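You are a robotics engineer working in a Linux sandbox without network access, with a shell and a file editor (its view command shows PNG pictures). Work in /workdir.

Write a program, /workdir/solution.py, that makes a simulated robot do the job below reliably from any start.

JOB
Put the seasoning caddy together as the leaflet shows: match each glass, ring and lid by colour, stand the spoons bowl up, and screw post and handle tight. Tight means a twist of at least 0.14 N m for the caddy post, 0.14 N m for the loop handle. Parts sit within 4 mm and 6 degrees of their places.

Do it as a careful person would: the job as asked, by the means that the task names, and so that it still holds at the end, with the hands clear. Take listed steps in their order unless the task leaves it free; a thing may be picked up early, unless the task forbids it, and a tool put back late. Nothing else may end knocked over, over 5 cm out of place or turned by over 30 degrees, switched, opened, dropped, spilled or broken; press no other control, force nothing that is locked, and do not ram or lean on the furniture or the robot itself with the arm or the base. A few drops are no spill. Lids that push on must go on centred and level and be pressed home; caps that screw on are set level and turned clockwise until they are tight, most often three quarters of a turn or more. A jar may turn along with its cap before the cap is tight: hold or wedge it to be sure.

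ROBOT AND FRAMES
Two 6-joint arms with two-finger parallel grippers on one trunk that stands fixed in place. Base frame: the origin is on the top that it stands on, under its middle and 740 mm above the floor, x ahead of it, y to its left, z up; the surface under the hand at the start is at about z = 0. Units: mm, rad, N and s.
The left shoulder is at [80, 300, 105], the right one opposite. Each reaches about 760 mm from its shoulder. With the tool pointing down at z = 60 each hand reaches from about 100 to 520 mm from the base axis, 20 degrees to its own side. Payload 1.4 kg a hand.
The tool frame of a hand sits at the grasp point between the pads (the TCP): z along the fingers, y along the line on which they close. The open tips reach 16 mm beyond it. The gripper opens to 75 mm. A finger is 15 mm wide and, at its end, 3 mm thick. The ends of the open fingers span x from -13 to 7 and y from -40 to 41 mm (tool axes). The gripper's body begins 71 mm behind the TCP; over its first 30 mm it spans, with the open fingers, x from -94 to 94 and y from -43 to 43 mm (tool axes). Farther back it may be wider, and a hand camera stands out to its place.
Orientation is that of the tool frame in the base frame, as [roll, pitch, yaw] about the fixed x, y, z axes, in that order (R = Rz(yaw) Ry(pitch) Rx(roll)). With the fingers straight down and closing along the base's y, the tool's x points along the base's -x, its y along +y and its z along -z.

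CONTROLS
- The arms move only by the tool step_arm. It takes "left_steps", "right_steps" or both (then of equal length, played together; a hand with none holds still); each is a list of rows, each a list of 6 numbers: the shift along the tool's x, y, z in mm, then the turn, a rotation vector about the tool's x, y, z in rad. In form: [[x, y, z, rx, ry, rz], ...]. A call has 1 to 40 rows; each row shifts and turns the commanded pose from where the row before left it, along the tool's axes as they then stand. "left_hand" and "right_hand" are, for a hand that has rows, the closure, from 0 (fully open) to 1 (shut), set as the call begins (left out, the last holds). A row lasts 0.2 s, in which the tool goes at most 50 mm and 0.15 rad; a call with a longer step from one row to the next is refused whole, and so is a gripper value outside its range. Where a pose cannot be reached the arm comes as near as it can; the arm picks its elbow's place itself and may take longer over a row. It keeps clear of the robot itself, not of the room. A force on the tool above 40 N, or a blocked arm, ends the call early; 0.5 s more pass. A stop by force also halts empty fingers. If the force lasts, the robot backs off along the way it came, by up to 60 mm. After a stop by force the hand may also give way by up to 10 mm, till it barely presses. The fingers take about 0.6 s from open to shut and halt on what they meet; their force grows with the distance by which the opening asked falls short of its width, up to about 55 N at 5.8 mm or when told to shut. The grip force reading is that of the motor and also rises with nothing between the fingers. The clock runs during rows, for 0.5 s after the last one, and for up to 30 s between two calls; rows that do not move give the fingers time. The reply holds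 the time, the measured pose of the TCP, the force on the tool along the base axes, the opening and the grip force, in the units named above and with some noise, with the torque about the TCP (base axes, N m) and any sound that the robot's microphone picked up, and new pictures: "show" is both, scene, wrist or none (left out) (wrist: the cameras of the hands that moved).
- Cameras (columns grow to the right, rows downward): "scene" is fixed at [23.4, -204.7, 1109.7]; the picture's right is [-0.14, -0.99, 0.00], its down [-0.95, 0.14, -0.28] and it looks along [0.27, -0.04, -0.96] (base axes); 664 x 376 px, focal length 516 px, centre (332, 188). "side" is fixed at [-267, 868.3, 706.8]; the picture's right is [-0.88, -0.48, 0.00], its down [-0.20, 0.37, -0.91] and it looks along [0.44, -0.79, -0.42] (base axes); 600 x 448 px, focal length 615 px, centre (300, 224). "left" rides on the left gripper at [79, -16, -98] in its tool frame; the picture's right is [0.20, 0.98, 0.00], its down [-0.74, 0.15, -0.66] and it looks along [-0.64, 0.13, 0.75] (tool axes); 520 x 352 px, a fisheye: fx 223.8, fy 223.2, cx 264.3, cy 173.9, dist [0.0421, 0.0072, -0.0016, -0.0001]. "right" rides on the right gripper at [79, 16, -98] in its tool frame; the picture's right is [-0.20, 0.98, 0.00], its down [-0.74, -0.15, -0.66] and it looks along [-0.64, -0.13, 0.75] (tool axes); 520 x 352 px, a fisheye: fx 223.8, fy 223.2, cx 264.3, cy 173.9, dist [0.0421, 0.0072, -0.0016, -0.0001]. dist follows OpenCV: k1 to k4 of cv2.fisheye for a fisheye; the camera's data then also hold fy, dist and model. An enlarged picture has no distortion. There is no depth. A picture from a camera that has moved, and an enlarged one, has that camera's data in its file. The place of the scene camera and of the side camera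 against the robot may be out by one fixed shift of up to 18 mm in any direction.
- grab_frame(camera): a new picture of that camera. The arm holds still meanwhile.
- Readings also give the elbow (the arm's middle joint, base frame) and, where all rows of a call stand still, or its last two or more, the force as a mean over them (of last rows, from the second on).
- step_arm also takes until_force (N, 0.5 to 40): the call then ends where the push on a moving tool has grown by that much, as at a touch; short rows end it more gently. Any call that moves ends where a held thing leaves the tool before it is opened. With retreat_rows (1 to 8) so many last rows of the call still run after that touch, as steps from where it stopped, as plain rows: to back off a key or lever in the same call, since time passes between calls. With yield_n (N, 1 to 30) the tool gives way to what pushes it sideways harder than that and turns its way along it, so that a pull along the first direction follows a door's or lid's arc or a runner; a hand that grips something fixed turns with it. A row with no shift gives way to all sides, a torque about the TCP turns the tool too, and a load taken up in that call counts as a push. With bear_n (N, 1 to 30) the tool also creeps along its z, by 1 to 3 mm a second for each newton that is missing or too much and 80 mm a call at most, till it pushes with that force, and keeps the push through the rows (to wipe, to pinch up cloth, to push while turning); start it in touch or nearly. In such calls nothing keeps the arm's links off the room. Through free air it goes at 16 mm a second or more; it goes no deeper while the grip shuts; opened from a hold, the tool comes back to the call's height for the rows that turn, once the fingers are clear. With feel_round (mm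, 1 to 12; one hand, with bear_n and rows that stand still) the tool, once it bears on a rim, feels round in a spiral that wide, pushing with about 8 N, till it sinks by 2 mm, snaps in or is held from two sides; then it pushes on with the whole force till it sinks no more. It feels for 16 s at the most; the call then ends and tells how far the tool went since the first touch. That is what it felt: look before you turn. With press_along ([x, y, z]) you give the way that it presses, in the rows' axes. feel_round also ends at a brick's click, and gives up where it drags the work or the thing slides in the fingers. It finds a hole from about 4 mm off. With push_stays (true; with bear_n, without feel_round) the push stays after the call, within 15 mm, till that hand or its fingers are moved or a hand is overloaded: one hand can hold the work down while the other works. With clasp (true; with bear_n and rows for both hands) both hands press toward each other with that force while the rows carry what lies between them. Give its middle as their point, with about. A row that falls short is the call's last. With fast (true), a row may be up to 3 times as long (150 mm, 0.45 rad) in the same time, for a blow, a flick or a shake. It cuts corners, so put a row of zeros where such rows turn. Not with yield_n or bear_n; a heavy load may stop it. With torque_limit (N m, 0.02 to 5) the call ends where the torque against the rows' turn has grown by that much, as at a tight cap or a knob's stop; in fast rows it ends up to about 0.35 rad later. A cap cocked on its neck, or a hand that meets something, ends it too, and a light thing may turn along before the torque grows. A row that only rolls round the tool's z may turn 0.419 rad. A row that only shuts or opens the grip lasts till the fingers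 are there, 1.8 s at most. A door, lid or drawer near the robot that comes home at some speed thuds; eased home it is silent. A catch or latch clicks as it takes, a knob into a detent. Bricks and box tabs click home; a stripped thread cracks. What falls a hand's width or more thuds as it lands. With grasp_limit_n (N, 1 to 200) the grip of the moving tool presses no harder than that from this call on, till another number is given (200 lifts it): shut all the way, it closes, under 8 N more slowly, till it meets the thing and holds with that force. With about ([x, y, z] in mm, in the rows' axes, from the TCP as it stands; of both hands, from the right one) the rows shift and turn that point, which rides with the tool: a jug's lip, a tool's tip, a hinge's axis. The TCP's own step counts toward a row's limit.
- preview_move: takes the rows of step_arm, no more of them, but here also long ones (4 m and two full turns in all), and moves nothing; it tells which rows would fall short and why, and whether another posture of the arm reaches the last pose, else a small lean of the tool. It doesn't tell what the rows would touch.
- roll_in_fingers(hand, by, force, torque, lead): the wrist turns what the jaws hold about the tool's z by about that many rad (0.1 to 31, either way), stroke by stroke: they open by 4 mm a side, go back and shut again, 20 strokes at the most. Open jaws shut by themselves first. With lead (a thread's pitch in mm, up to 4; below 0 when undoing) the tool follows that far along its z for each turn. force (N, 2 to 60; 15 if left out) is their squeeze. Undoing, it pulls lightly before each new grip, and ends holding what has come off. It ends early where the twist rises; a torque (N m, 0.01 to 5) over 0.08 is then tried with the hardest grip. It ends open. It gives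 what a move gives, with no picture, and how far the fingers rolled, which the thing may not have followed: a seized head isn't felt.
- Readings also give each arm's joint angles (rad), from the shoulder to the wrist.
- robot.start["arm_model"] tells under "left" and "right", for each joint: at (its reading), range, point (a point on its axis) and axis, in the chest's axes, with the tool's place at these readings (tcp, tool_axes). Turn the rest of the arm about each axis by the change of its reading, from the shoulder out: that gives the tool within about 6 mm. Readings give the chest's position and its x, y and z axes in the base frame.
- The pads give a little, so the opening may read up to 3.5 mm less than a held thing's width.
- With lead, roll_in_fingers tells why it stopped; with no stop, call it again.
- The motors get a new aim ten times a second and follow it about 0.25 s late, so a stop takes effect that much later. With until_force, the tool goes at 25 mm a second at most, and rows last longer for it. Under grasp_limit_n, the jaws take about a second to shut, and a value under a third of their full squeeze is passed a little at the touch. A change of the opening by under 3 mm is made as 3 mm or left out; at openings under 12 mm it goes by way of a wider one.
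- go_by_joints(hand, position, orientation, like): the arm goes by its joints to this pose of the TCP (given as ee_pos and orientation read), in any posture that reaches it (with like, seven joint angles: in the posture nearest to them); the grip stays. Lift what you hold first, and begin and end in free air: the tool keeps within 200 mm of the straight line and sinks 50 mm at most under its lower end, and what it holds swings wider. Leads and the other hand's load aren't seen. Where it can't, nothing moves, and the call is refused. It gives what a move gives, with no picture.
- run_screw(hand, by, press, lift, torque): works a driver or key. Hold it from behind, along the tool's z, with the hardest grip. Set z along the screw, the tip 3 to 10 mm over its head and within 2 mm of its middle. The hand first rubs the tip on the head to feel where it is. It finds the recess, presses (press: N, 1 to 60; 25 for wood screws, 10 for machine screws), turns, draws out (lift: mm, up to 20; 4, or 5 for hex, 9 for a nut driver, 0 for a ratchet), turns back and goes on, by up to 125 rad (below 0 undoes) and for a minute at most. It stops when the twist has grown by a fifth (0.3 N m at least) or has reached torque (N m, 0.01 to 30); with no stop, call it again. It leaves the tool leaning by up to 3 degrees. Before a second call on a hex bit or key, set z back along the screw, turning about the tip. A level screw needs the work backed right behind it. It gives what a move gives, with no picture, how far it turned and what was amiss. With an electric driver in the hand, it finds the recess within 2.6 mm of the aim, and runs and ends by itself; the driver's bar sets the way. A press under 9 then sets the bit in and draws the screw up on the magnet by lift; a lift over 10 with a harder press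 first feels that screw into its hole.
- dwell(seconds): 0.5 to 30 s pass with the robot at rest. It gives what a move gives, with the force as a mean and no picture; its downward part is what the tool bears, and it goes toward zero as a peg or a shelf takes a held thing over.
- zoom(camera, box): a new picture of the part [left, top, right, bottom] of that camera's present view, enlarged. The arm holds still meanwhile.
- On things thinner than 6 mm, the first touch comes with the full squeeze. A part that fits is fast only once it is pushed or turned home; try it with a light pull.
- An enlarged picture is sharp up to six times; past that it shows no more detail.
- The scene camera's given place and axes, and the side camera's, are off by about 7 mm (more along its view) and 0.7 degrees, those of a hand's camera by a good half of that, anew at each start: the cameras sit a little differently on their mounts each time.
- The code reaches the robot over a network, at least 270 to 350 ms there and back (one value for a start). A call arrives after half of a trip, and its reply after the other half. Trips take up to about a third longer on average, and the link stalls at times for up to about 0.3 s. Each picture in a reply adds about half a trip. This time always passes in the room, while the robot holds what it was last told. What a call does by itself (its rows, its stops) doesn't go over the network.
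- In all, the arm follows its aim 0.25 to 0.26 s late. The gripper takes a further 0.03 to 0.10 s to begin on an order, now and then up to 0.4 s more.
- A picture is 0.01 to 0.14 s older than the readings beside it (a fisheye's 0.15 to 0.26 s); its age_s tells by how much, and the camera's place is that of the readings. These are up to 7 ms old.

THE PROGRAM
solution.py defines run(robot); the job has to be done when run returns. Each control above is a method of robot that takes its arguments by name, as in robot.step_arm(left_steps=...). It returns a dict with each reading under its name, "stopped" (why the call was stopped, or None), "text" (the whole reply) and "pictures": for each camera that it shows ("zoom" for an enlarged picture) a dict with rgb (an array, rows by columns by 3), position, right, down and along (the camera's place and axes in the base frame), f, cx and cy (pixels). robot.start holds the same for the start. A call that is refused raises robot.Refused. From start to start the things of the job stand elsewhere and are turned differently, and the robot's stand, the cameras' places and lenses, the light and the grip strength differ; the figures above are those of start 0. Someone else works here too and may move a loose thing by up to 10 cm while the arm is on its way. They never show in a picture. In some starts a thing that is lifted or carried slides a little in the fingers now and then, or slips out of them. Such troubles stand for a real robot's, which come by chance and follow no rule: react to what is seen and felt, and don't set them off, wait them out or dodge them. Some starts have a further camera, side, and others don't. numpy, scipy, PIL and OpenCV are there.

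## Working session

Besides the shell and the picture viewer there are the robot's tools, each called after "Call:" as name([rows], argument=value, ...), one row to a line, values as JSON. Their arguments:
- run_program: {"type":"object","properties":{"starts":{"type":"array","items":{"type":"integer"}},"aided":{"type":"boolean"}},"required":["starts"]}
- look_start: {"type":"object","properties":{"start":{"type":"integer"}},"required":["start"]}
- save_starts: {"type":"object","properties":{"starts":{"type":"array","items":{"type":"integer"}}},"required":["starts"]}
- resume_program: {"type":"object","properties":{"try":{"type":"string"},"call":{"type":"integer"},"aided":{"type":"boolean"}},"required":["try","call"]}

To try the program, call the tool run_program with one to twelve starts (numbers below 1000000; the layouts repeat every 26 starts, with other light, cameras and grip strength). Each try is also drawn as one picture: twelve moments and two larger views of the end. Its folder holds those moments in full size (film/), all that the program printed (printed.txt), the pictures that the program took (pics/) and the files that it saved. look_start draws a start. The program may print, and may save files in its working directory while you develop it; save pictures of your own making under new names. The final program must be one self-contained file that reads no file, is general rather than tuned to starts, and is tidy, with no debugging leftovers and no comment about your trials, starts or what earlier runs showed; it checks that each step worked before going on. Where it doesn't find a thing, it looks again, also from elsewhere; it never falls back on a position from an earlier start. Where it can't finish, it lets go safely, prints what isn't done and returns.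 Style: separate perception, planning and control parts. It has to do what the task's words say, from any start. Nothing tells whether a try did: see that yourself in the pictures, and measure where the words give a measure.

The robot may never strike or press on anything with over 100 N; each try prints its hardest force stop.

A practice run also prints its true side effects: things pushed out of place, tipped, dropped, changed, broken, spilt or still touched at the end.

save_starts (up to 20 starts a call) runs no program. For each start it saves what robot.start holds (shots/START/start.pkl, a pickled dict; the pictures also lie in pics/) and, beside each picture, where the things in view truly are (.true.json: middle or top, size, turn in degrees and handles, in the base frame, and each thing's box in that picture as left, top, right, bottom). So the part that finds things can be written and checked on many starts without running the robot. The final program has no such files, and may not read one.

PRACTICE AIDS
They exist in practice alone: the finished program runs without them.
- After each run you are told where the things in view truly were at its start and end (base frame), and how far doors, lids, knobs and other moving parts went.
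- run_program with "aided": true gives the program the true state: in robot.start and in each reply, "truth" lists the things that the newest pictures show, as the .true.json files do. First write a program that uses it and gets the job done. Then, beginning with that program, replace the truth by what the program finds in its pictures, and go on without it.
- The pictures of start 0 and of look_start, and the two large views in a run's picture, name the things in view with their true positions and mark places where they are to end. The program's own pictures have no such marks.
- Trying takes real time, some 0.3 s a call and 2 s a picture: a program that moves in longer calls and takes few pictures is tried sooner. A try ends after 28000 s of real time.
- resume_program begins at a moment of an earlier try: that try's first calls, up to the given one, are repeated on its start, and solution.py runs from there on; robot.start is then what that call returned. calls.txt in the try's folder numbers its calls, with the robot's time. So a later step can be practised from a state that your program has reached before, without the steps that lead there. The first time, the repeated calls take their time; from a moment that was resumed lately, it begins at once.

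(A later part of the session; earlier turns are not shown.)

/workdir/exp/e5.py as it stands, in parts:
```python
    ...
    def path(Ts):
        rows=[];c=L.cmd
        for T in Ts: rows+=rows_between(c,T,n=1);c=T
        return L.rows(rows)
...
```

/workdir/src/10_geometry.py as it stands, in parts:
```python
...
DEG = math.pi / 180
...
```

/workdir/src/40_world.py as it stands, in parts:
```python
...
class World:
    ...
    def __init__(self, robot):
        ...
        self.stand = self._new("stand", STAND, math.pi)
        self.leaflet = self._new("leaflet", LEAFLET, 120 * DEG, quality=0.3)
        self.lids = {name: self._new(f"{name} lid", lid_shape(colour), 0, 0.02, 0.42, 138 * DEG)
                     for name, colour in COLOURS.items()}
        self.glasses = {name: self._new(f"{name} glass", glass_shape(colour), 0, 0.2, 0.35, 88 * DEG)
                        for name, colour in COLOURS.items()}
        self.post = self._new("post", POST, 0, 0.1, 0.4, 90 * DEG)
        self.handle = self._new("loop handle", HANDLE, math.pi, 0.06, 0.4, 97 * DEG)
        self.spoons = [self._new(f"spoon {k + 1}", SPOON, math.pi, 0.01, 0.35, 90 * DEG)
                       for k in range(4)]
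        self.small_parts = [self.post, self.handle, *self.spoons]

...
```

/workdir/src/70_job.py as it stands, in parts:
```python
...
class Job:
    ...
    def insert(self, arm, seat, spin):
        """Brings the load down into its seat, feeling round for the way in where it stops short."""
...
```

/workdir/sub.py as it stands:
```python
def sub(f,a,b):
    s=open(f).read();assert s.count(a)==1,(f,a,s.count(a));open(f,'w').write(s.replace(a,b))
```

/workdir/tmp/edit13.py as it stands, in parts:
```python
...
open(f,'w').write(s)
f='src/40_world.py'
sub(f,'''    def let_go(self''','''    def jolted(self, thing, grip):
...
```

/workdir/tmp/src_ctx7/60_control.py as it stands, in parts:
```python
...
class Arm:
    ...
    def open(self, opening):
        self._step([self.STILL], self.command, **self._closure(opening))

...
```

```bash
cd /workdir; cat src/60_control*; cat build.py; cat exp/peck.py exp/full.py; cat devhooks.py
```

```text
# ======================================================================================
# Control
# ======================================================================================

EMPTY = 2.5


class OutOfReach(Trouble):
    """The arm could not get to a pose."""


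def pose_distance(first, second):
    """Distance between poses in mm, with a turn counted by its arc at the arm's length."""
    step = step_between(first, second)
    return math.hypot(norm(step[:3]), 300 * norm(step[3:]))


class Arm:
    """Drives one arm. Poses given to it are true ones; command is the pose that the motors aim
    at, in terms of the readings."""

    FRICTION_BAND = np.array([0.22, 0.55, 0.5, 0.35, 0.3, 0.3]) * DEG
    STIFFNESS = np.array([100.0, 110.0, 110.0, 18.0, 14.0, 14.0])
    STILL = [0.0] * 6

    def __init__(self, robot, world, hand):
        self.robot, self.world, self.hand = robot, world, hand
        self.tool, self.reply = world.tools[hand], robot.start
        self.command, self.load, self.grip, self.bearing = self.tool.reading, None, None, 0.0

    @property
    def pose(self):
        return self.tool.pose

    @property
    def opening(self):
        return self.reply[f"{self.hand}_opening"]

    def _step(self, rows, command, **options):
        """Plays rows that end at this command; gives the reason if they were cut short."""
        try:
            self.reply = self.robot.step_arm(**{f"{self.hand}_steps": rows}, **options)
        except self.robot.Refused as refusal:
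            raise Trouble(f"a move of the {self.hand} arm was refused: {refusal}") from refusal
        self.tool.reading = read_pose(self.reply, self.hand)
        self.world.openings[self.hand] = self.opening
        stopped = self.reply["stopped"] or ("out of reach" in self.reply["text"] and "out of reach")
        self.command = self.tool.reading if stopped else command
        return stopped

    def _drive(self, commands, may_stop=False, **options):
        """Sends the rows that lead through these commands; tells whether a touch or twist that
        was asked for stopped them. Any other stop is trouble."""
        longest = np.array([48.0, 0.145]) * (3 if options.get("fast") else 1)
        kinematics, path = self.tool.kinematics, [self.command]
        for command in commands:
            start = path[-1]
            step = step_between(start, kinematics.tool(kinematics.limited(command, 0.5 * DEG)))
            count = max(1, math.ceil((norm(step.reshape(2, 3)) / longest).max()))
            path += [start @ twist(step * (k + 1) / count) for k in range(count)]
        for first in range(0, len(path) - 1, 40):
            pairs = list(zip(path[first:first + 40], path[first + 1:]))
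            rows = [step_between(*pair).round(5).tolist() for pair in pairs]
            stopped = self._step(rows, pairs[-1][1], **options)
            if stopped and "on the row's line" in self.reply["text"]:
                passed = [blend(*pair, share) for pair in pairs for share in np.linspace(0, 1, 9)]
                self.command = min(passed, key=lambda pose: pose_distance(pose, self.tool.reading))
            if self.load is not None and self.opening < EMPTY:
                raise Trouble(f"the {self.load.name} has slipped out of the fingers")
            if stopped and not (may_stop and "asked" in stopped):
                kind = OutOfReach if stopped == "out of reach" else Trouble
                raise kind(f"the {self.hand} arm was stopped: {stopped}")
            if stopped:
                return True
        return False

    def _closure(self, opening):
        return {f"{self.hand}_hand": float(np.clip(1 - opening / 75, 0, 1))}

    def _command_for(self, pose, push=0.0):
        """The command under which the springy arm rests at a pose, carrying its load, bearing down
        as it is to and pushing straight down with this much more."""
        kinematics, weight = self.tool.kinematics, self.tool.payload - (self.bearing + push) / 9.81
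        joints = kinematics.joints(self.tool.reading_for(pose))
        load = kinematics.weight_torques(joints, weight) - kinematics.weight_torques(joints, 0)
        return kinematics.tool(joints - load / self.STIFFNESS)

    def _timed(self, poses, speed, steady=False):
        """Commands, one for each row, along a path; unless steady, it starts and ends gently."""
        path = [self.command] + [self._command_for(pose) for pose in poses]
        lengths = [pose_distance(*pair) + 1e-6 for pair in zip(path, path[1:])]
        along = np.r_[0, np.cumsum(lengths)]
        count = math.ceil(along[-1] / (0.2 * speed) + 0.5)
        clock = np.arange(1, count + 1) / count
        progress = clock if steady else clock - 0.4 * np.sin(2 * math.pi * clock) / (2 * math.pi)
        places = np.interp(progress * along[-1], along, np.arange(len(path)))
        index = np.minimum(places.astype(int), len(lengths) - 1)
        return [blend(path[k], path[k + 1], place - k) for k, place in zip(index, places)]

    def _tremor(self, command, rows):
        """Commands that shake the joints less and less, which takes out their friction."""
        kinematics = self.tool.kinematics
        swings = 2.4 * (1 - np.arange(rows + 1) / rows) * (-1)**np.arange(rows + 1)
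        return list(kinematics.tool(kinematics.joints(command) + np.outer(swings, self.FRICTION_BAND)))

    def follow(self, poses, speed=150.0, steady=False, **options):
        """Moves along true poses at about this speed (mm/s)."""
        return self._drive(self._timed(poses, speed, steady), **options)

    def settle(self, poses, tolerance, speed=60.0, tries=2, rows=8, **options):
        """Moves along the poses and comes to rest exactly at the last one. Where the arm rests
        tells what it is really aiming at."""
        tip = GRIP_POINT if self.load is None else self.load.local[:3, 3]
        for attempt in range(tries):
            approach = [] if attempt else self._timed(poses, speed)
            try:
                self._drive(approach + self._tremor(self._command_for(poses[-1]), rows), **options)
            except OutOfReach:
                if pose_distance(self.pose, poses[-1]) > 20:
                    raise
                self.follow(poses[-1:], 60.0)
                return
            error = apply(self.pose, tip) - apply(poses[-1], tip)
            self.command = blend(self.command, self._command_for(self.pose), 0.8 if norm(error) > 2 else 0.6)
            if norm(error[:2]) < tolerance and abs(error[2]) < 2.5:
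                break

    def lower(self, pose):
        """Goes down to a pose, ready to stop at a touch, and makes up for the arm's trailing."""
        self.follow([shift(z=-1.5) @ pose], 25.0, until_force=12)
        trailing = self.pose[2, 3] - pose[2, 3]
        if trailing > 2.5:
            self._drive([shift(z=-min(trailing, 6)) @ self.command])

    def press(self, pose, force):
        """Goes down to a pose and pushes on from there, until it meets this force."""
        below = shift(z=-3) @ pose
        pushing = [self._command_for(below, push) for push in np.linspace(0, 6 + 1.5 * force, 8)[1:]]
        self._drive(self._timed([pose, below], 25.0) + pushing, until_force=force, may_stop=True)

    def wiggle(self, pose, radius, push):
        """Pushes down while circling round a pose, to find a hole or to free a jam."""
        share = np.linspace(0, 1, 19)
        angle, out = 6 * math.pi * share, radius * np.minimum(1, 2.5 * np.minimum(share + 0.1, 1 - share))
        self._drive([self._command_for(place @ pose, push)
                     for place in shift(out * np.cos(angle), out * np.sin(angle))])

    def bear_down(self, pose, force):
        """Leans on what the fingers hold at this pose with about this force, until relax."""
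        self.bearing = force
        self.follow([pose], 80.0)

    def relax(self):
        """Stops pushing on whatever the tool is touching."""
        self.bearing = 0.0
        if pose_distance(self.command, self.tool.reading) > 4:
            self._drive([blend(self.command, self.tool.reading, share) for share in (0.5, 0.9)])

    def open(self, opening):
        self._step([self.STILL], self.command, **self._closure(opening))

    def still_holds(self):
        """Lets the fingers go on shutting and tells whether anything is between them."""
        self.open(0.0)
        return self.opening >= EMPTY

    def close(self, force):
        """Shuts the fingers with this force and gives the width between them."""
        self._step([self.STILL], self.command, grasp_limit_n=force, **self._closure(0))
        return self.opening
"""python3 build.py final | dev [exp file] [checkpoint file]"""
import sys,glob,base64,zlib
s=''.join(open(f).read() for f in sorted(glob.glob('/workdir/src/*.py')))
if sys.argv[1]=='dev':
    s+=open('/workdir/devhooks.py').read()
    ck=[a for a in sys.argv[2:] if a.endswith('.pkl')]
    s+='RESUME=%r\n'%(base64.b64encode(zlib.compress(open(ck[0],'rb').read())).decode() if ck else None)
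    s+=open(([a for a in sys.argv[2:] if a.endswith('.py')]+['/workdir/exp/full.py'])[0]).read()
open('/workdir/solution.py','w').write(s);compile(s,'solution.py','exec');print(len(s.splitlines()),'lines')
def run(robot):
    job=dev_begin(robot)
    try:
        job.begin();w=job.world
        job.perform(job.steps[0]);feed=Job.feed;holding=Job.holding
        def biased(job,arm,seat,spin):
            bias=BIAS.pop(0) if BIAS else 0;ahead=turn('z',heading_of(arm.pose))[:3,0];print('BIAS',bias)
            Job.holding=staticmethod(lambda *a:shift(*bias*ahead)@holding(*a))
            try: arm.settle([job.holding(arm,seat,spin,seat.depth+5)],.9);feed(job,arm,seat,spin)
            finally: Job.holding=staticmethod(holding)
        Job.feed=biased;BIAS=[-5,4.5,-6.5,3]
        for step in job.steps[-4:]:
            try: checkpoint(step.part.name);job.perform(step)
            except Trouble as t:
                print('FAILED',t);[job.stand_down(a) for a in job.arms.values()]
        for arm in job.arms.values(): job.stand_down(arm)
        checkpoint('end')
    except Exception: print(traceback.format_exc())
    finally: dev_end()
FIRST,LAST=0,99
def run(robot):
    job=dev_begin(robot)
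    try:
        try:
            if not RESUME: job.begin()
            for k,step in enumerate(job.steps):
                if FIRST<=k<=LAST and not step.done:
                    checkpoint(f'{k} {step.part.name}');job.perform(step)
            if LAST>=15:
                checkpoint('review');job.review()
                for step in job.steps:
                    if not step.done: print('REVIEW FAILED',step.part.name);job.perform(step)
        except Trouble: print(traceback.format_exc())
        for arm in job.arms.values(): job.stand_down(arm)
        checkpoint('end')
    except Exception: print(traceback.format_exc())
    finally: dev_end()


# ---------------- dev hooks (not part of the final program) ----------------
import pickle, time, os, sys, traceback
np.set_printoptions(precision=2, suppress=True, linewidth=200)
class DevRobot:
    def __init__(s, robot): s.r=robot; s.start=robot.start; s.Refused=robot.Refused; s.n=0; s.truth={}; s.last=robot.start; s.clock=0
    def __getattr__(s, name):
        f=getattr(s.r,name)
        def call(**kw):
            t0=time.time();cpu=t0-DEV.get('t1',t0);s.n+=1; r=f(**kw); s.last=r; c0=s.clock; s.clock=r.get('clock',s.clock);DEV['t1']=time.time()
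            for h in HANDS:
                if h+'_steps' in kw or kw.get('hand')==h:
                    a=DEV['job'].arms[h];rd=read_pose(r,h)
                    info=f"{h} rows {len(kw.get(h+'_steps',[]))} { {k:v for k,v in kw.items() if 'steps' not in k} } pos {rd[:3,3]} lag {rd[:3,3]-a.command[:3,3]} F {r[h+'_contact_force']} M {r[h+'_wrist_torque']} open {r[h+'_opening']}";break
            else: info=kw.get('camera','')
            if name=='step_arm':
                with open('steps.pkl','ab') as g: pickle.dump(dict(n=s.n,hand=h,kw=kw,before=a.command,payload=a.tool.payload,bearing=a.bearing,reply={k:v for k,v in r.items() if k not in('pictures','truth')}),g)
            with open('trace.txt','a') as g: g.write(f"{s.n} {name} clock {s.clock} dt {s.clock-c0:.1f} real {DEV['t1']-t0:.1f} cpu {cpu:.1f} {info}\n")
            for line in r.get('text','').split('\n'):
                if not line.startswith(('left_','right_','clock','chest','truth')) and 'joints allow' not in line and name not in ('zoom','grab_frame'): print(f'   [{s.n}] TEXT',line[:300])
            for k in r:
                if 'sound' in k or 'heard' in k or 'micro' in k: print(f'   [{s.n}] SOUND',k,r[k])
            s.note(r)
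            return r
        return call
    def note(s,r):
        if 'truth' in r and r.get('pictures'): s.truth=r['truth']
DEV={}
def dev_overlay(view,items,others):
    im=view.rgb.copy()
    for shape,pose in items:
        e=visible_edges(view,shape,pose,[o for o in others if o[0] is not shape],5)
        if not len(e.points): continue
        o,w=match_edges(view,e,1.3)
        for p,ww,oo in zip(e.pixels,w,o): cv2.circle(im,tuple(int(v) for v in p*16-8),11,(255,0,255) if ww>.06 and abs(oo)<1.3 else (0,0,0),-1,cv2.LINE_AA,4)
    return im
def dev_truth(thing):
    alias={'red glass':'chilli','white glass':'sugar','yellow glass':'fish','green glass':'vinegar'}
    n=alias.get(thing.name,thing.name.split()[0] if 'spoon ' in thing.name and 'rack' not in thing.name else thing.name)
    ts=[t for t in DEV['robot'].truth if n in t['name']]
    if not ts: return ''
    half={'foot':40,'ring frame':26,'post':32,'loop handle':39}.get(thing.name,38 if 'glass' in thing.name else 14.5 if 'lid' in thing.name else 57.5)
    c=apply(thing.pose,[0,0,half]);t=min(ts,key=lambda t:norm(c-t['centre']))
    return f"T{np.array(t['centre']).astype(int)} y{t['yaw']:.0f} t{t['tilt']:.0f} err{(c-t['centre']).round(1)}"
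_fit_shape=fit_shape
def fit_shape(view,shape,expected,cov,scene):
    f=_fit_shape(view,shape,expected,cov,scene);DEV.setdefault('fits',[]).append((f,expected,cov,scene,shape));return f
_ca=colour_agreement
def colour_agreement(*a):
    v=_ca(*a);DEV.setdefault('cas',[]).append(v);return v
_ta=background_agreement
def background_agreement(*a):
    v=_ta(*a);DEV.setdefault('tas',[]).append(v);return v
_print=print
def print(*a):
    with open('log.txt','a') as f: _print(*a,file=f)
def dev_wrap(name):
    orig=getattr(World,name)
    def wrapped(self,cam,view,thing,*a):
        DEV['fits']=[];DEV['cas']=[];DEV['tas']=[];before=thing.pose;t0=time.time();ok=orig(self,cam,view,thing,*a);n=DEV['robot'].n
        if DEV['fits']:
            f,exp,cov,scene,shape=max(DEV['fits'],key=lambda x:x[0].quality);d=step_between(exp,f.pose)
            print(f"   [{n}] {name} {cam} {thing.name}: {'ok' if ok else 'NO' if ok is False else 'hid'} q",' '.join('%.2f'%x[0].quality for x in DEV['fits']),*(['c',np.array(DEV['cas']),'a',np.array(DEV['tas'])] if DEV['cas'] else []),'d',(thing.pose[:3,:3]@d[:3]).round(1),(d[3:]/DEG).round(1),'m%.0f'%(d@np.linalg.solve(cov,d)),'slant %.1f'%(slant_of(thing.pose)/DEG),dev_truth(thing))
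            if DEV.get('view') is not view: DEV['view']=view;DEV['im']=view.rgb.copy()
            v=View.__new__(View);v.__dict__=dict(view.__dict__,rgb=DEV['im']);DEV['im']=dev_overlay(v,[(shape,f.pose)],scene)
            cv2.imwrite(f'v{n:04d}.jpg',DEV['im'][::-1,::-1,::-1] if cam in HANDS else DEV['im'][...,::-1],[1,88])
            DEV.setdefault('cases',[]).append(dict(n=n,name=thing.name,cam=cam,ok=ok,lens=vars(view.lens),table=view.table,exp=exp,cov=cov,pose=f.pose,q=f.quality,opening=self.openings.get(cam),mount=self.cameras[cam].local,
                camera=self.cameras[cam].pose,reading=self.tools[cam].reading if cam in HANDS else None,poses={t.name:t.pose for t in self.things if t.found},truth=DEV['robot'].truth))
        else: print(f"   [{n}] {name} {cam} {thing.name}: no candidates")
        return ok
    setattr(World,name,wrapped)
dev_wrap('measure');dev_wrap('search')
class DevPickler(pickle.Pickler):
    def persistent_id(s,o):
        if isinstance(o,DevRobot): return ('robot',)
        if isinstance(o,type) and o.__name__ in globals() and globals()[o.__name__] is o: return ('class',o.__name__)
        if isinstance(o,Shape): return ('shape',[t.name for t in DEV['job'].world.things if t.shape is o][0])
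        if isinstance(o,dict) and 'pictures' in o: return ('reply',{k:v for k,v in o.items() if k!='pictures'})
class DevUnpickler(pickle.Unpickler):
    def persistent_load(s,p):
        if p[0]=='robot': return DEV['robot']
        if p[0]=='class': return globals()[p[1]]
        if p[0]=='reply': return p[1]
        if 'fresh' not in DEV: DEV['fresh']=World(type('R',(),{'start':DEV['start0']})())
        return [t.shape for t in DEV['fresh'].things if t.name==p[1]][0]
def checkpoint(label):
    r=DEV['robot'];print(f'== checkpoint {label} at call {r.n}, clock {r.clock}, real {time.time()-DEV["t0"]:.0f}')
    with open(f'ck_{r.n:04d}.pkl','wb') as f:
        pickle.dump((r.n,DEV['start0']),f);DevPickler(f).dump(DEV['job'])
def dev_begin(robot):
    DEV.clear();DEV['robot']=r=DevRobot(robot);DEV['t0']=time.time();DEV['start0']=robot.start
    if RESUME:
        import io,base64,zlib
        f=io.BytesIO(zlib.decompress(base64.b64decode(RESUME)));r.n,DEV['start0']=pickle.load(f);DEV['job']=DevUnpickler(f).load()
    else: DEV['job']=Job(r)
    return DEV['job']
_search=World.search
def saving_search(w,name,view,thing):
    n=DEV['robot'].n
    if thing.found and DEV.get('save',True) and hasattr(DEV['robot'],'clock'):
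        with open(f'search_{n:04d}_{thing.name.replace(" ","")}.pkl','wb') as f:
            pickle.dump((n,DEV['start0']),f);DevPickler(f).dump(DEV['job'])
            pickle.dump(dict(name=name,thing=thing.name,png=cv2.imencode('.png',view.rgb)[1],lens=vars(view.lens),table=view.table,truth=DEV['robot'].truth),f)
    return _search(w,name,view,thing)
World.search=saving_search
def dev_end():
    pickle.dump(DEV.get('cases',[]),open('cases.pkl','wb'));print('real time %.0f'%(time.time()-DEV['t0']))
```

```bash
cd /workdir; cat > tmp/edit14.py <<'EOF'
from sub import sub
sub('src/40_world.py','SPOON, math.pi, 0.01, 0.35, 90 * DEG)','SPOON, math.pi, 0.01, 0.52, 90 * DEG)')
EOF
cat sub.py; python3 -c "import sys;sys.path.insert(0,'/workdir');exec(open('tmp/edit14.py').read())"; grep -n "0.52" src/40_world.py; ls runs; cat tmp/t3.py; python3 build.py dev exp/peck.py
```

```text
def sub(f,a,b):
    s=open(f).read();assert s.count(a)==1,(f,a,s.count(a));open(f,'w').write(s.replace(a,b))
260:        self.spoons = [self._new(f"spoon {k + 1}", SPOON, math.pi, 0.01, 0.52, 90 * DEG)
002_start0
003_start0
004_start0
004_start7
005_start12
005_start2
006_start0
007_start0
008_start1
009_start1
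010_start0
010_start1
010_start2
010_start3
010_start5
010_start8
011_start3
012_start3
013_start3
014_start3
014_start4
015_start3
016_start3
017_start0
017_start1
017_start2
017_start3
018_start2
019_start0
019_start1
019_start4
019_start8
020_start0
020_start1
021_start1
021_start12
021_start2
021_start6
022_start0
022_start12
022_start3
022_start5
023_start12
023_start3
023_start5
023_start9
024_start10
024_start4
024_start7
024_start8
025_start0
025_start11
025_start2
026_start11
026_start4
import os;os.environ['OMP_NUM_THREADS']=os.environ['OPENBLAS_NUM_THREADS']='1'
exec(open('dev.py').read())
exec(open('devhooks.py').read());RESUME=None
run=sys.argv[1]
def print(*a): _print(' '.join(str(x) for x in a).split(' d [')[0].replace('search scene','').replace('[0] ','').strip(),end=' | ')
m=load(run,'mosaic.pkl');cs=load(run,'cases.pkl')
os.chdir('tmp')
class R: start=m['start'];Refused=Exception
job=dev_begin(R());DEV['robot'].truth=cs[0]['truth']
w=job.world;w.scene_view=lambda:View(m['rgb'],Lens(**m['lens']),m['table'],w.cameras['scene'].pose[2,:3])
for h in HANDS: w.tools[h].reading=job.planner.parking(h)
w.survey();dev_end();_print()
2658 lines
```

```bash
cd /workdir; cat src/10_geometry.py src/20_shapes.py
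```

```text
"""Assembles the seasoning caddy: ring frame, post, glasses, lids, loop handle, spoons.

Perception  fits 3-D models of the parts to picture edges and keeps one joint estimate of the
            parts' poses and of the errors of arms and cameras.
Planning    chooses arm, grasp and path by reach and clearance.
Control     moves the soft arms accurately, grips, presses and turns.
Job         goes through the leaflet's steps and checks each of them.

Units are mm, rad, N and N m. Poses are 4 x 4 matrices in the base frame.
"""
import copy
import itertools
import math
from dataclasses import dataclass, field, replace

import cv2
import numpy as np
from scipy.spatial import ConvexHull
from scipy.spatial.transform import Rotation

# ======================================================================================
# Geometry and kinematics
# ======================================================================================

DEG = math.pi / 180
HANDS = ("left", "right")


class Trouble(Exception):
    """A step did not work out; the message says what was seen or felt."""


def norm(vectors):
    return np.linalg.norm(vectors, axis=-1)


def unit(vectors):
    return vectors / (norm(vectors)[..., None] + 1e-12)


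def wrap(angle, period=2 * math.pi):
    return (angle + period / 2) % period - period / 2


def shift(x=0.0, y=0.0, z=0.0):
    pose = np.tile(np.eye(4), np.broadcast(x, y, z).shape + (1, 1))
    pose[..., 0, 3], pose[..., 1, 3], pose[..., 2, 3] = x, y, z
    return pose


def turn(axis, angle):
    """Rotation about the axis "x", "y" or "z"; the angle may be an array."""
    i, j = {"x": (1, 2), "y": (2, 0), "z": (0, 1)}[axis]
    pose = np.tile(np.eye(4), np.shape(angle) + (1, 1))
    pose[..., i, i] = pose[..., j, j] = np.cos(angle)
    pose[..., j, i] = np.sin(angle)
    pose[..., i, j] = -np.sin(angle)
    return pose


def twist(step):
    """Pose of a six-number step: a shift, then a rotation vector."""
    step = np.asarray(step, float)
    pose = shift(step[..., 0], step[..., 1], step[..., 2])
    pose[..., :3, :3] = Rotation.from_rotvec(step[..., 3:]).as_matrix()
    return pose


def inverse(pose):
    return np.linalg.inv(pose)


def step_between(start, end):
    """The six-number step, in the axes of start, that leads to end."""
    relative = inverse(start) @ end
    return np.r_[relative[:3, 3], Rotation.from_matrix(relative[:3, :3]).as_rotvec()]


def blend(start, end, share):
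    return start @ twist(step_between(start, end) * share)


def apply(pose, points):
    return np.asarray(points, float) @ np.swapaxes(pose[..., :3, :3], -1, -2) + (
        pose[:3, 3] if pose.ndim == 2 else pose[..., None, :3, 3])


def adjoint(pose):
    """Carries a small step from the pose's own axes to those of its parent."""
    matrix = np.kron(np.eye(2), pose[:3, :3])
    matrix[:3, 3:] = np.cross(pose[:3, 3], pose[:3, :3], axisb=0, axisc=0)
    return matrix


def bearing_of(vector):
    return math.atan2(vector[1], vector[0])


def yaw_of(pose):
    return bearing_of(pose[:3, 0])


def slant_of(pose):
    """Angle between the pose's z axis and the vertical."""
    return math.acos(np.clip(pose[2, 2], -1, 1))


def is_lying(pose):
    return slant_of(pose) > 14 * DEG


POINTING_DOWN = np.diag([-1.0, 1.0, -1.0, 1.0])


def attitude(heading, tilt=0.0, lean=0.0):
    """Tool orientation. Heading runs from the camera to the fingers, tilt swings the fingers
    that way from straight down, and lean swings them sideways."""
    return turn("z", heading) @ turn("y", -np.asarray(tilt)) @ turn("x", lean) @ POINTING_DOWN


class Kinematics:
    """One six-joint arm: swivel, shoulder, elbow, wrist pitch, wrist lean and roll."""

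    UPPER_ARM, FOREARM, WRIST = 264.0, np.array([245.0, 0.0, 60.0]), 74.0
    TOOL = shift(-44.0, 0.0, -166.3) @ POINTING_DOWN
    LOW = np.array([-2.583, -1.536, 0.59, -1.536, 0.035, -2.059])
    HIGH = np.array([3.019, 2.059, 3.054, 1.536, 3.107, 2.059])

    def __init__(self, hand):
        self.sign = -1 if hand == "left" else 1
        self.base = np.array([60.0, -300.0 * self.sign, 105.0])

    def links(self, joints):
        """Poses at the six joints and, last, of the tool."""
        q = np.moveaxis(np.asarray(joints, float), -1, 0)
        steps = (shift(*self.base) @ turn("z", self.sign * q[0]),
                 shift(20.0) @ turn("y", q[1]),
                 shift(z=self.UPPER_ARM) @ turn("y", q[2] - math.pi / 2),
                 shift(*self.FOREARM) @ turn("y", q[3] - math.pi / 2),
                 shift(z=-self.WRIST) @ turn("x", -self.sign * (q[4] - math.pi / 2)),
                 turn("z", -self.sign * q[5]),
                 self.TOOL)
        return list(itertools.accumulate(steps, np.matmul))

    def tool(self, joints):
        return self.links(joints)[-1]

    def axes(self, joints):
        """A point on each joint's axis, the axes' directions, and the tool pose."""
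        links = self.links(joints)
        directions = [self.sign * links[0][:3, 2], *(link[:3, 1] for link in links[1:4]),
                      -self.sign * links[4][:3, 0], -self.sign * links[5][:3, 2]]
        return np.array([link[:3, 3] for link in links[:6]]), np.array(directions), links[6]

    def joints(self, tool, longest=515.0):
        """Joint angles for tool poses. A wrist farther from the shoulder than longest is drawn in."""
        wrist = tool @ inverse(self.TOOL)
        x, y, z = np.moveaxis(wrist[..., :3, 3] - self.base, -1, 0)
        swivel = np.arctan2(y, x)
        rest = turn("z", -swivel) @ wrist
        pitch = np.arctan2(rest[..., 0, 2], rest[..., 2, 2])
        lean = -np.arcsin(np.clip(rest[..., 1, 2], -1, 1))
        roll = np.arctan2(rest[..., 1, 0], rest[..., 1, 1])
        out = np.hypot(x, y) - 20.0 + self.WRIST * np.sin(pitch)
        up = z + self.WRIST * np.cos(pitch)
        out, up = np.array([out, up]) * np.minimum(1, longest / np.hypot(out, up))
        span, upper, fore = np.hypot(out, up), self.UPPER_ARM, norm(self.FOREARM)
        spread = np.arccos(np.clip((upper**2 + span**2 - fore**2) / (2 * upper * span), -1, 1))
        shoulder = np.arctan2(out, up) - spread
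        forearm = math.atan2(self.FOREARM[2], self.FOREARM[0]) - np.arctan2(
            up - upper * np.cos(shoulder), out - upper * np.sin(shoulder))
        return np.stack([self.sign * swivel, shoulder, forearm - shoulder + math.pi / 2,
                         pitch - forearm + math.pi / 2, math.pi / 2 - self.sign * lean,
                         -self.sign * roll], axis=-1)

    def margin(self, joints):
        """How far the joints are from their nearest limit; the elbow's keeps it from straightening."""
        return np.minimum(joints - self.LOW, self.HIGH - joints).min(axis=-1)

    def limited(self, tool, margin):
        """Joint angles for tool poses, held back from their limits by a margin."""
        return np.clip(self.joints(tool, 508.0 - 50 * margin), self.LOW + margin, self.HIGH - margin)

    def weight_torques(self, joints, payload):
        """Torque of the arm's own weight and of a payload (kg) about each joint."""
        points, directions, tool = self.axes(joints)
        masses = np.array([1.2, 1.0, 0.45, 0.4, 0.8, payload])
        centres = np.array([points[1:3].mean(0), points[2:4].mean(0), points[3], points[4],
                            apply(tool, [-35, 0, -100]), tool[:3, 3]])
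        return np.array([
            np.cross(centres[first:] - point, [0, 0, -0.00981]) @ direction @ masses[first:]
            for first, point, direction in zip((0, 0, 1, 2, 4, 4), points, directions)])

    def bearing(self, place):
        """Direction from the arm's base to a place."""
        return math.atan2(place[1] - self.base[1], place[0] - self.base[0])


KINEMATICS = {hand: Kinematics(hand) for hand in HANDS}


# ======================================================================================
# Models of the parts
# ======================================================================================

# Materials; from STEEL on their colour is too changeable to vouch for an edge.
(TABLE, WOOD, RED, GREEN, YELLOW, WHITE, HOLE, HAND,
 STEEL, CHILLI, SUGAR, VINEGAR, FISH_SAUCE, MIRROR) = MATERIALS = range(14)
GREYS = (WHITE, HOLE, HAND, STEEL, SUGAR, MIRROR)
COLOURS = {"red": RED, "white": WHITE, "green": GREEN, "yellow": YELLOW}
FILLINGS = {RED: CHILLI, WHITE: SUGAR, GREEN: VINEGAR, YELLOW: FISH_SAUCE}


class Lathe:
    """A solid of revolution. The profile runs up the outside and holds (radius, height,
    material up to the next point); frame places the solid's axes in the part."""

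    def __init__(self, profile, frame=np.eye(4), squash=1.0):
        self.rigid = frame
        self.frame = frame @ np.diag([1.0, squash, 1.0, 1.0])
        self.to_own = inverse(self.frame)
        corners = np.array([point[:2] for point in profile], float)
        self.start, self.end = corners[:-1], corners[1:]
        self.materials = np.array([point[2] for point in profile[:-1]])
        self.low, self.high = np.minimum(self.start, self.end), np.maximum(self.start, self.end)
        self.points, self.point_materials = self._surface()

    def cast(self, eye, rays):
        """Where each ray first meets the solid, in ray lengths, and the material there."""
        x, y, z = apply(self.to_own, eye)
        dx, dy, dz = (rays @ self.to_own[:3, :3].T).T[:, :, None]
        widening, rise = (self.end - self.start).T
        flat = np.abs(rise) < 1e-6
        slope = widening / np.where(flat, 1.0, rise)
        radius = self.start[:, 0] + slope * (z - self.start[:, 1])
        a = dx**2 + dy**2 - (slope * dz)**2
        b = dx * x + dy * y - radius * slope * dz
        with np.errstate(all="ignore"):
            root = np.sqrt(b**2 - a * (x**2 + y**2 - radius**2))
            depth = (self.start[:, 1] - z) / dz
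            reach = np.hypot(x + depth * dx, y + depth * dy)
            hit = flat & (depth > 0) & (reach >= self.low[:, 0]) & (reach <= self.high[:, 0])
            depth = np.where(hit, depth, np.inf)
            for other in ((-b - root) / a, (-b + root) / a):
                height = z + other * dz
                hit = ~flat & (other > 0) & (height >= self.low[:, 1]) & (height <= self.high[:, 1])
                depth = np.where(hit & (other < depth), other, depth)
        return depth.min(axis=1), self.materials[depth.argmin(axis=1)]

    def outline(self, eye, spacing):
        """Points and tangents of the lines that may show as edges from the eye."""
        eye = apply(self.to_own, eye)
        widening, rise = (self.end - self.start).T
        points, tangents = [], []
        for k, (radius, height) in enumerate(self.start):
            if radius > 0:
                angle = np.linspace(0, 2 * math.pi, max(12, int(6.3 * radius / spacing)), False)
                cos, sin = np.cos(angle), np.sin(angle)
                facing = [rise[n] * (eye[0] * cos + eye[1] * sin - radius)
                          > widening[n] * (eye[2] - height) for n in (k - 1, k)]
                border = self.materials[k - 1] != self.materials[k]
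                shows = (facing[0] != facing[1]) | (border & facing[0])
                points.append(np.c_[radius * cos, radius * sin, height + 0 * cos][shows])
                tangents.append(np.c_[-sin, cos, 0 * cos][shows])
            if abs(rise[k]) > 1e-6:
                slope = widening[k] / rise[k]
                cosine = (radius + slope * (eye[2] - height)) / (norm(eye[:2]) + 1e-9)
                count = round(abs(rise[k]) / spacing) if abs(cosine) < 1 else 0
                for side in (-1, 1) if count else ():
                    angle = math.atan2(eye[1], eye[0]) + side * math.acos(cosine)
                    out = np.array([math.cos(angle), math.sin(angle), 0.0])
                    along = slope * out + [0, 0, 1]
                    points.append(radius * out + [0, 0, height]
                                  + np.outer((np.arange(count) + 0.5) / count * rise[k], along))
                    tangents.append(np.tile(along, (count, 1)))
        return apply(self.frame, np.vstack(points)), np.vstack(tangents) @ self.frame[:3, :3].T

    def _surface(self):
        """Points spread over the surface, and their materials."""
        points, materials = [], []
        for start, end, material in zip(self.start, self.end, self.materials):
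            count = math.ceil(norm(end - start) / 12)
            for share in (np.arange(count) + 0.5) / count:
                radius, height = start + share * (end - start)
                angle = np.linspace(0, 2 * math.pi, int(np.clip(radius / 1.8, 3, 16)), False)
                points += [(radius * math.cos(a), radius * math.sin(a), height) for a in angle]
                materials += [material] * len(angle)
        return apply(self.frame, points), np.array(materials)

    def grey_points(self):
        return self.points[np.isin(self.point_materials, GREYS)]

    def distance(self, points):
        """Distance to the solid, taken as a stack of full discs."""
        own = apply(inverse(self.rigid), points)
        radius, height = norm(own[:, :2])[:, None], own[:, 2:]
        walls = self.end[:, 1] > self.start[:, 1]
        out = radius - self.high[walls, 0]
        beyond = np.maximum(self.low[walls, 1] - height, height - self.high[walls, 1])
        return np.where((out > 0) & (beyond > 0), np.hypot(out, beyond),
                        np.maximum(out, beyond)).min(axis=1)


class Block:
    """A convex solid of one material, given by its corners."""

    def __init__(self, corners, material):
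        self.corners, self.material = np.array(corners, float), material
        hull = ConvexHull(self.corners)
        self.planes, self.faces = hull.equations, hull.simplices
        self.creases = [(face, other, *np.intersect1d(self.faces[face], self.faces[other]))
                        for face, others in enumerate(hull.neighbors)
                        for other in others if other > face]
        shares = np.array([(a, b, 9 - a - b) for a in (1, 4, 7) for b in (1, 4, 7) if a + b < 9])
        self.points = (shares / 9 @ self.corners[self.faces]).reshape(-1, 3)
        self.point_materials = np.full(len(self.points), material)

    def cast(self, eye, rays):
        closing = rays @ self.planes[:, :3].T
        with np.errstate(all="ignore"):
            depth = -(self.planes @ np.r_[eye, 1]) / closing
        enter = np.where(closing < 0, depth, 0).max(axis=1)
        leave = np.where(closing > 0, depth, np.inf).min(axis=1)
        return np.where(enter < leave, enter, np.inf), np.full(len(rays), self.material)

    def outline(self, eye, spacing):
        facing = self.planes @ np.r_[eye, 1] > 0
        points, tangents = [np.empty((0, 3))], [np.empty((0, 3))]
        for face, other, first, last in self.creases:
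            if facing[face] != facing[other]:
                along = self.corners[last] - self.corners[first]
                count = math.ceil(norm(along) / spacing)
                points.append(self.corners[first]
                              + np.outer((np.arange(count) + 0.5) / count, along))
                tangents.append(np.tile(unit(along), (count, 1)))
        return np.vstack(points), np.vstack(tangents)

    def grey_points(self):
        return self.corners if self.material in GREYS else self.corners[:0]

    def distance(self, points):
        return (points @ self.planes[:, :3].T + self.planes[:, 3]).max(axis=1)


class Shape:
    """A rigid part made of several solids."""

    def __init__(self, *solids):
        self.solids = solids
        self.points = np.vstack([solid.points for solid in solids])
        self.materials = np.concatenate([solid.point_materials for solid in solids])
        self.extent = np.vstack([self.points] + [s.corners for s in solids if isinstance(s, Block)])
        self.centre = (self.extent.min(axis=0) + self.extent.max(axis=0)) / 2
        self.radius = norm(self.extent - self.centre).max() + 3

    def cast(self, eye, rays):
        depth, material = np.full(len(rays), np.inf), np.full(len(rays), TABLE)
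        near = np.flatnonzero(norm(np.cross(unit(rays), self.centre - eye)) < self.radius)
        for solid in self.solids if len(near) else ():
            own_depth, own_material = solid.cast(eye, rays[near])
            closer = own_depth < depth[near]
            depth[near[closer]], material[near[closer]] = own_depth[closer], own_material[closer]
        return depth, material

    def outline(self, eye, spacing):
        lines = [solid.outline(eye, spacing) for solid in self.solids]
        return (np.vstack(column) for column in zip(*lines))

    def distance(self, points):
        return np.min([solid.distance(points) for solid in self.solids], axis=0)


def box(length, width, height, material):
    return Block(list(itertools.product((-length / 2, length / 2), (-width / 2, width / 2),
                                        (0, height))), material)


def ring_solid(colour, place):
    corners = [(28.6, 24), (33, 24), (33, 36), (30.3, 36), (28.6, 34.3), (28.6, 24)]
    return Lathe([(*corner, colour) for corner in corners], shift(*place))


def tube_solid(place):
    return Lathe([(0, 0, MIRROR), (10.5, 0, MIRROR), (10.5, 38, WHITE), (6.5, 38, WHITE),
                  (5, 36.3, HOLE), (5, 3, HOLE), (0, 3, HOLE)], shift(*place))


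def glass_shape(colour):
    filling = FILLINGS[colour]
    return Shape(Lathe([(0, 8.2, filling), (22.4, 8.2, filling), (24.4, 57, filling),
                        (0, 57, filling)]),
                 Lathe([(26.9, 59.2, colour), (27.3, 59.2, colour), (27.3, 73.8, colour),
                        (26.9, 73.8, colour), (26.9, 59.2, colour)]))


def lid_shape(colour):
    corners = [(0, 0), (23, 0), (23, 7), (28.5, 7), (28.5, 10), (9.5, 16), (9.5, 27), (7.5, 29),
               (0, 29)]
    return Shape(Lathe([(*corner, colour) for corner in corners]))


def fingers_shape(opening):
    """Both fingers in tool axes, as slices that are each convex."""
    solids = []
    for side in (-1, 1):
        sections = [[(x, side * (opening / 2 + y), z)
                     for x, y in ((near, 0), (far, 0), (far, thin), (near, thick))]
                    for z, near, far, thick, thin in FINGER]
        solids += [Block(lower + upper, HAND) for lower, upper in zip(sections, sections[1:])]
    return Shape(*solids)


def arm_shapes(hand, tool):
    """The links of an arm, roughly, in the base frame."""
    kinematics, cube = KINEMATICS[hand], np.array(list(itertools.product((-36, 36), repeat=3)))
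    joints = [link[:3, 3] for link in kinematics.links(kinematics.joints(tool))[1:5]]
    ends = [kinematics.base * [1, 1, 0], *joints, *apply(tool, [(-30, 0, -30), (70, 0, -100)])]
    return [Shape(Block(np.vstack([a + cube, b + cube]), HAND)) for a, b in zip(ends, ends[1:])]


# Cross-sections of a finger: z, x of its camera side and far side, thickness at these two.
FINGER = ((16, 6.5, -6.4, 2.8, 2), (-8, 6.5, -23.6, 7, 2), (-34, 6.5, -42.5, 16.6, 2.5),
          (-56, 6.5, -92, 25, 8))
GRIP_POINT = np.array([1.0, 0.0, 13.0])
PALM = Shape(Block(list(itertools.product((-94, 8), (-62, 62), (-90, -54))), HAND))

FOOT_TOP, STUD_TOP, HUB_TOP, TUBE_TOP, RING_TOP = 16.0, 80.0, 52.0, 38.0, 36.0
GLASS_TOP, PLUG_DEPTH, POST_SHOULDER, POST_TOP, LOOP_CENTRE = 76.0, 7.0, 52.0, 64.0, 47.0
STAND_TOP, STAND_PLACE, RACK_TOP, RACK_FLOOR, TUBE_FLOOR = 12.0, 47.2, 32.0, 5.3, 4.0
RINGS = {"red": (33, 33), "white": (33, -33), "green": (-33, 33), "yellow": (-33, -33)}
TUBES = ((64, 0), (0, 64), (0, -64), (-64, 0))
RACK_HOLES, THREAD_PITCH, THREAD_START = (-90, -30, 30, 90), 1.25, 5.0

FOOT = Shape(Lathe([(0, 0, WOOD), (84.8, 0, WOOD), (86.8, 2.2, WOOD), (86.8, 14.4, WOOD),
                    (85, FOOT_TOP, WOOD), (3.9, FOOT_TOP, MIRROR), (3.9, 68, STEEL), (3.9, 79, STEEL),
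                    (3, STUD_TOP, STEEL), (0, STUD_TOP, STEEL)]))
FRAME = Shape(*(ring_solid(COLOURS[colour], place) for colour, place in RINGS.items()),
              *(tube_solid(place) for place in TUBES),
              Lathe([(4.4, 0, MIRROR), (13.5, 0, MIRROR), (13.5, HUB_TOP, WHITE),
                     (4.4, HUB_TOP, HOLE), (4.4, 0, HOLE)]))
POST = Shape(Lathe([(0, 0, MIRROR), (10.85, 0, MIRROR), (10.85, 49.5, MIRROR),
                    (9.3, POST_SHOULDER, STEEL), (3.9, POST_SHOULDER, MIRROR), (3.9, 63, MIRROR),
                    (3, POST_TOP, STEEL), (0, POST_TOP, STEEL)]))
HANDLE = Shape(Lathe([(0, 0, MIRROR), (10.9, 0, MIRROR), (10.9, 14, STEEL), (6.9, 21, STEEL),
                      (0, 21, STEEL)]),
               Lathe([(24.4 + 4.5 * math.cos(a), 4.5 * math.sin(a), STEEL)
                      for a in np.linspace(0, 2 * math.pi, 17)],
                     shift(z=LOOP_CENTRE) @ turn("x", math.pi / 2), squash=1.02))
SPOON = Shape(Lathe([(0, 0, WOOD), (2.85, 0, WOOD), (4.35, 1.5, WOOD), (4.35, 68.5, WOOD), (2.85, 70, WOOD),
                     (1.85, 70, MIRROR), (1.85, 85, MIRROR), (0, 85, MIRROR)]),
              Lathe([(11 * math.sin(a), 99.4 - 15.8 * math.cos(a), MIRROR)
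                     for a in np.linspace(0, math.pi, 13)], squash=0.26))
STAND = Shape(box(179, 75, STAND_TOP, WOOD),
              *(Lathe([(0, 0, WOOD), (3.3, 0, WOOD), (3.3, 10, WOOD), (0, 10, WOOD)], shift(x, 0, STAND_TOP))
                for x in (-STAND_PLACE, STAND_PLACE)))
RACK = Shape(box(231.6, 60.5, RACK_TOP, WOOD),
             *(Lathe([(0, 0, HOLE), (5.5, 0, HOLE), (5.5, 0.05, HOLE), (0, 0.05, HOLE)], shift(x, 0, RACK_TOP))
               for x in RACK_HOLES))
LEAFLET = Shape(Block([(x + back, y, z) for x, z in ((0, 0), (147, 266)) for y in (-209, 209)
                       for back in (0, 3)], WHITE))
```

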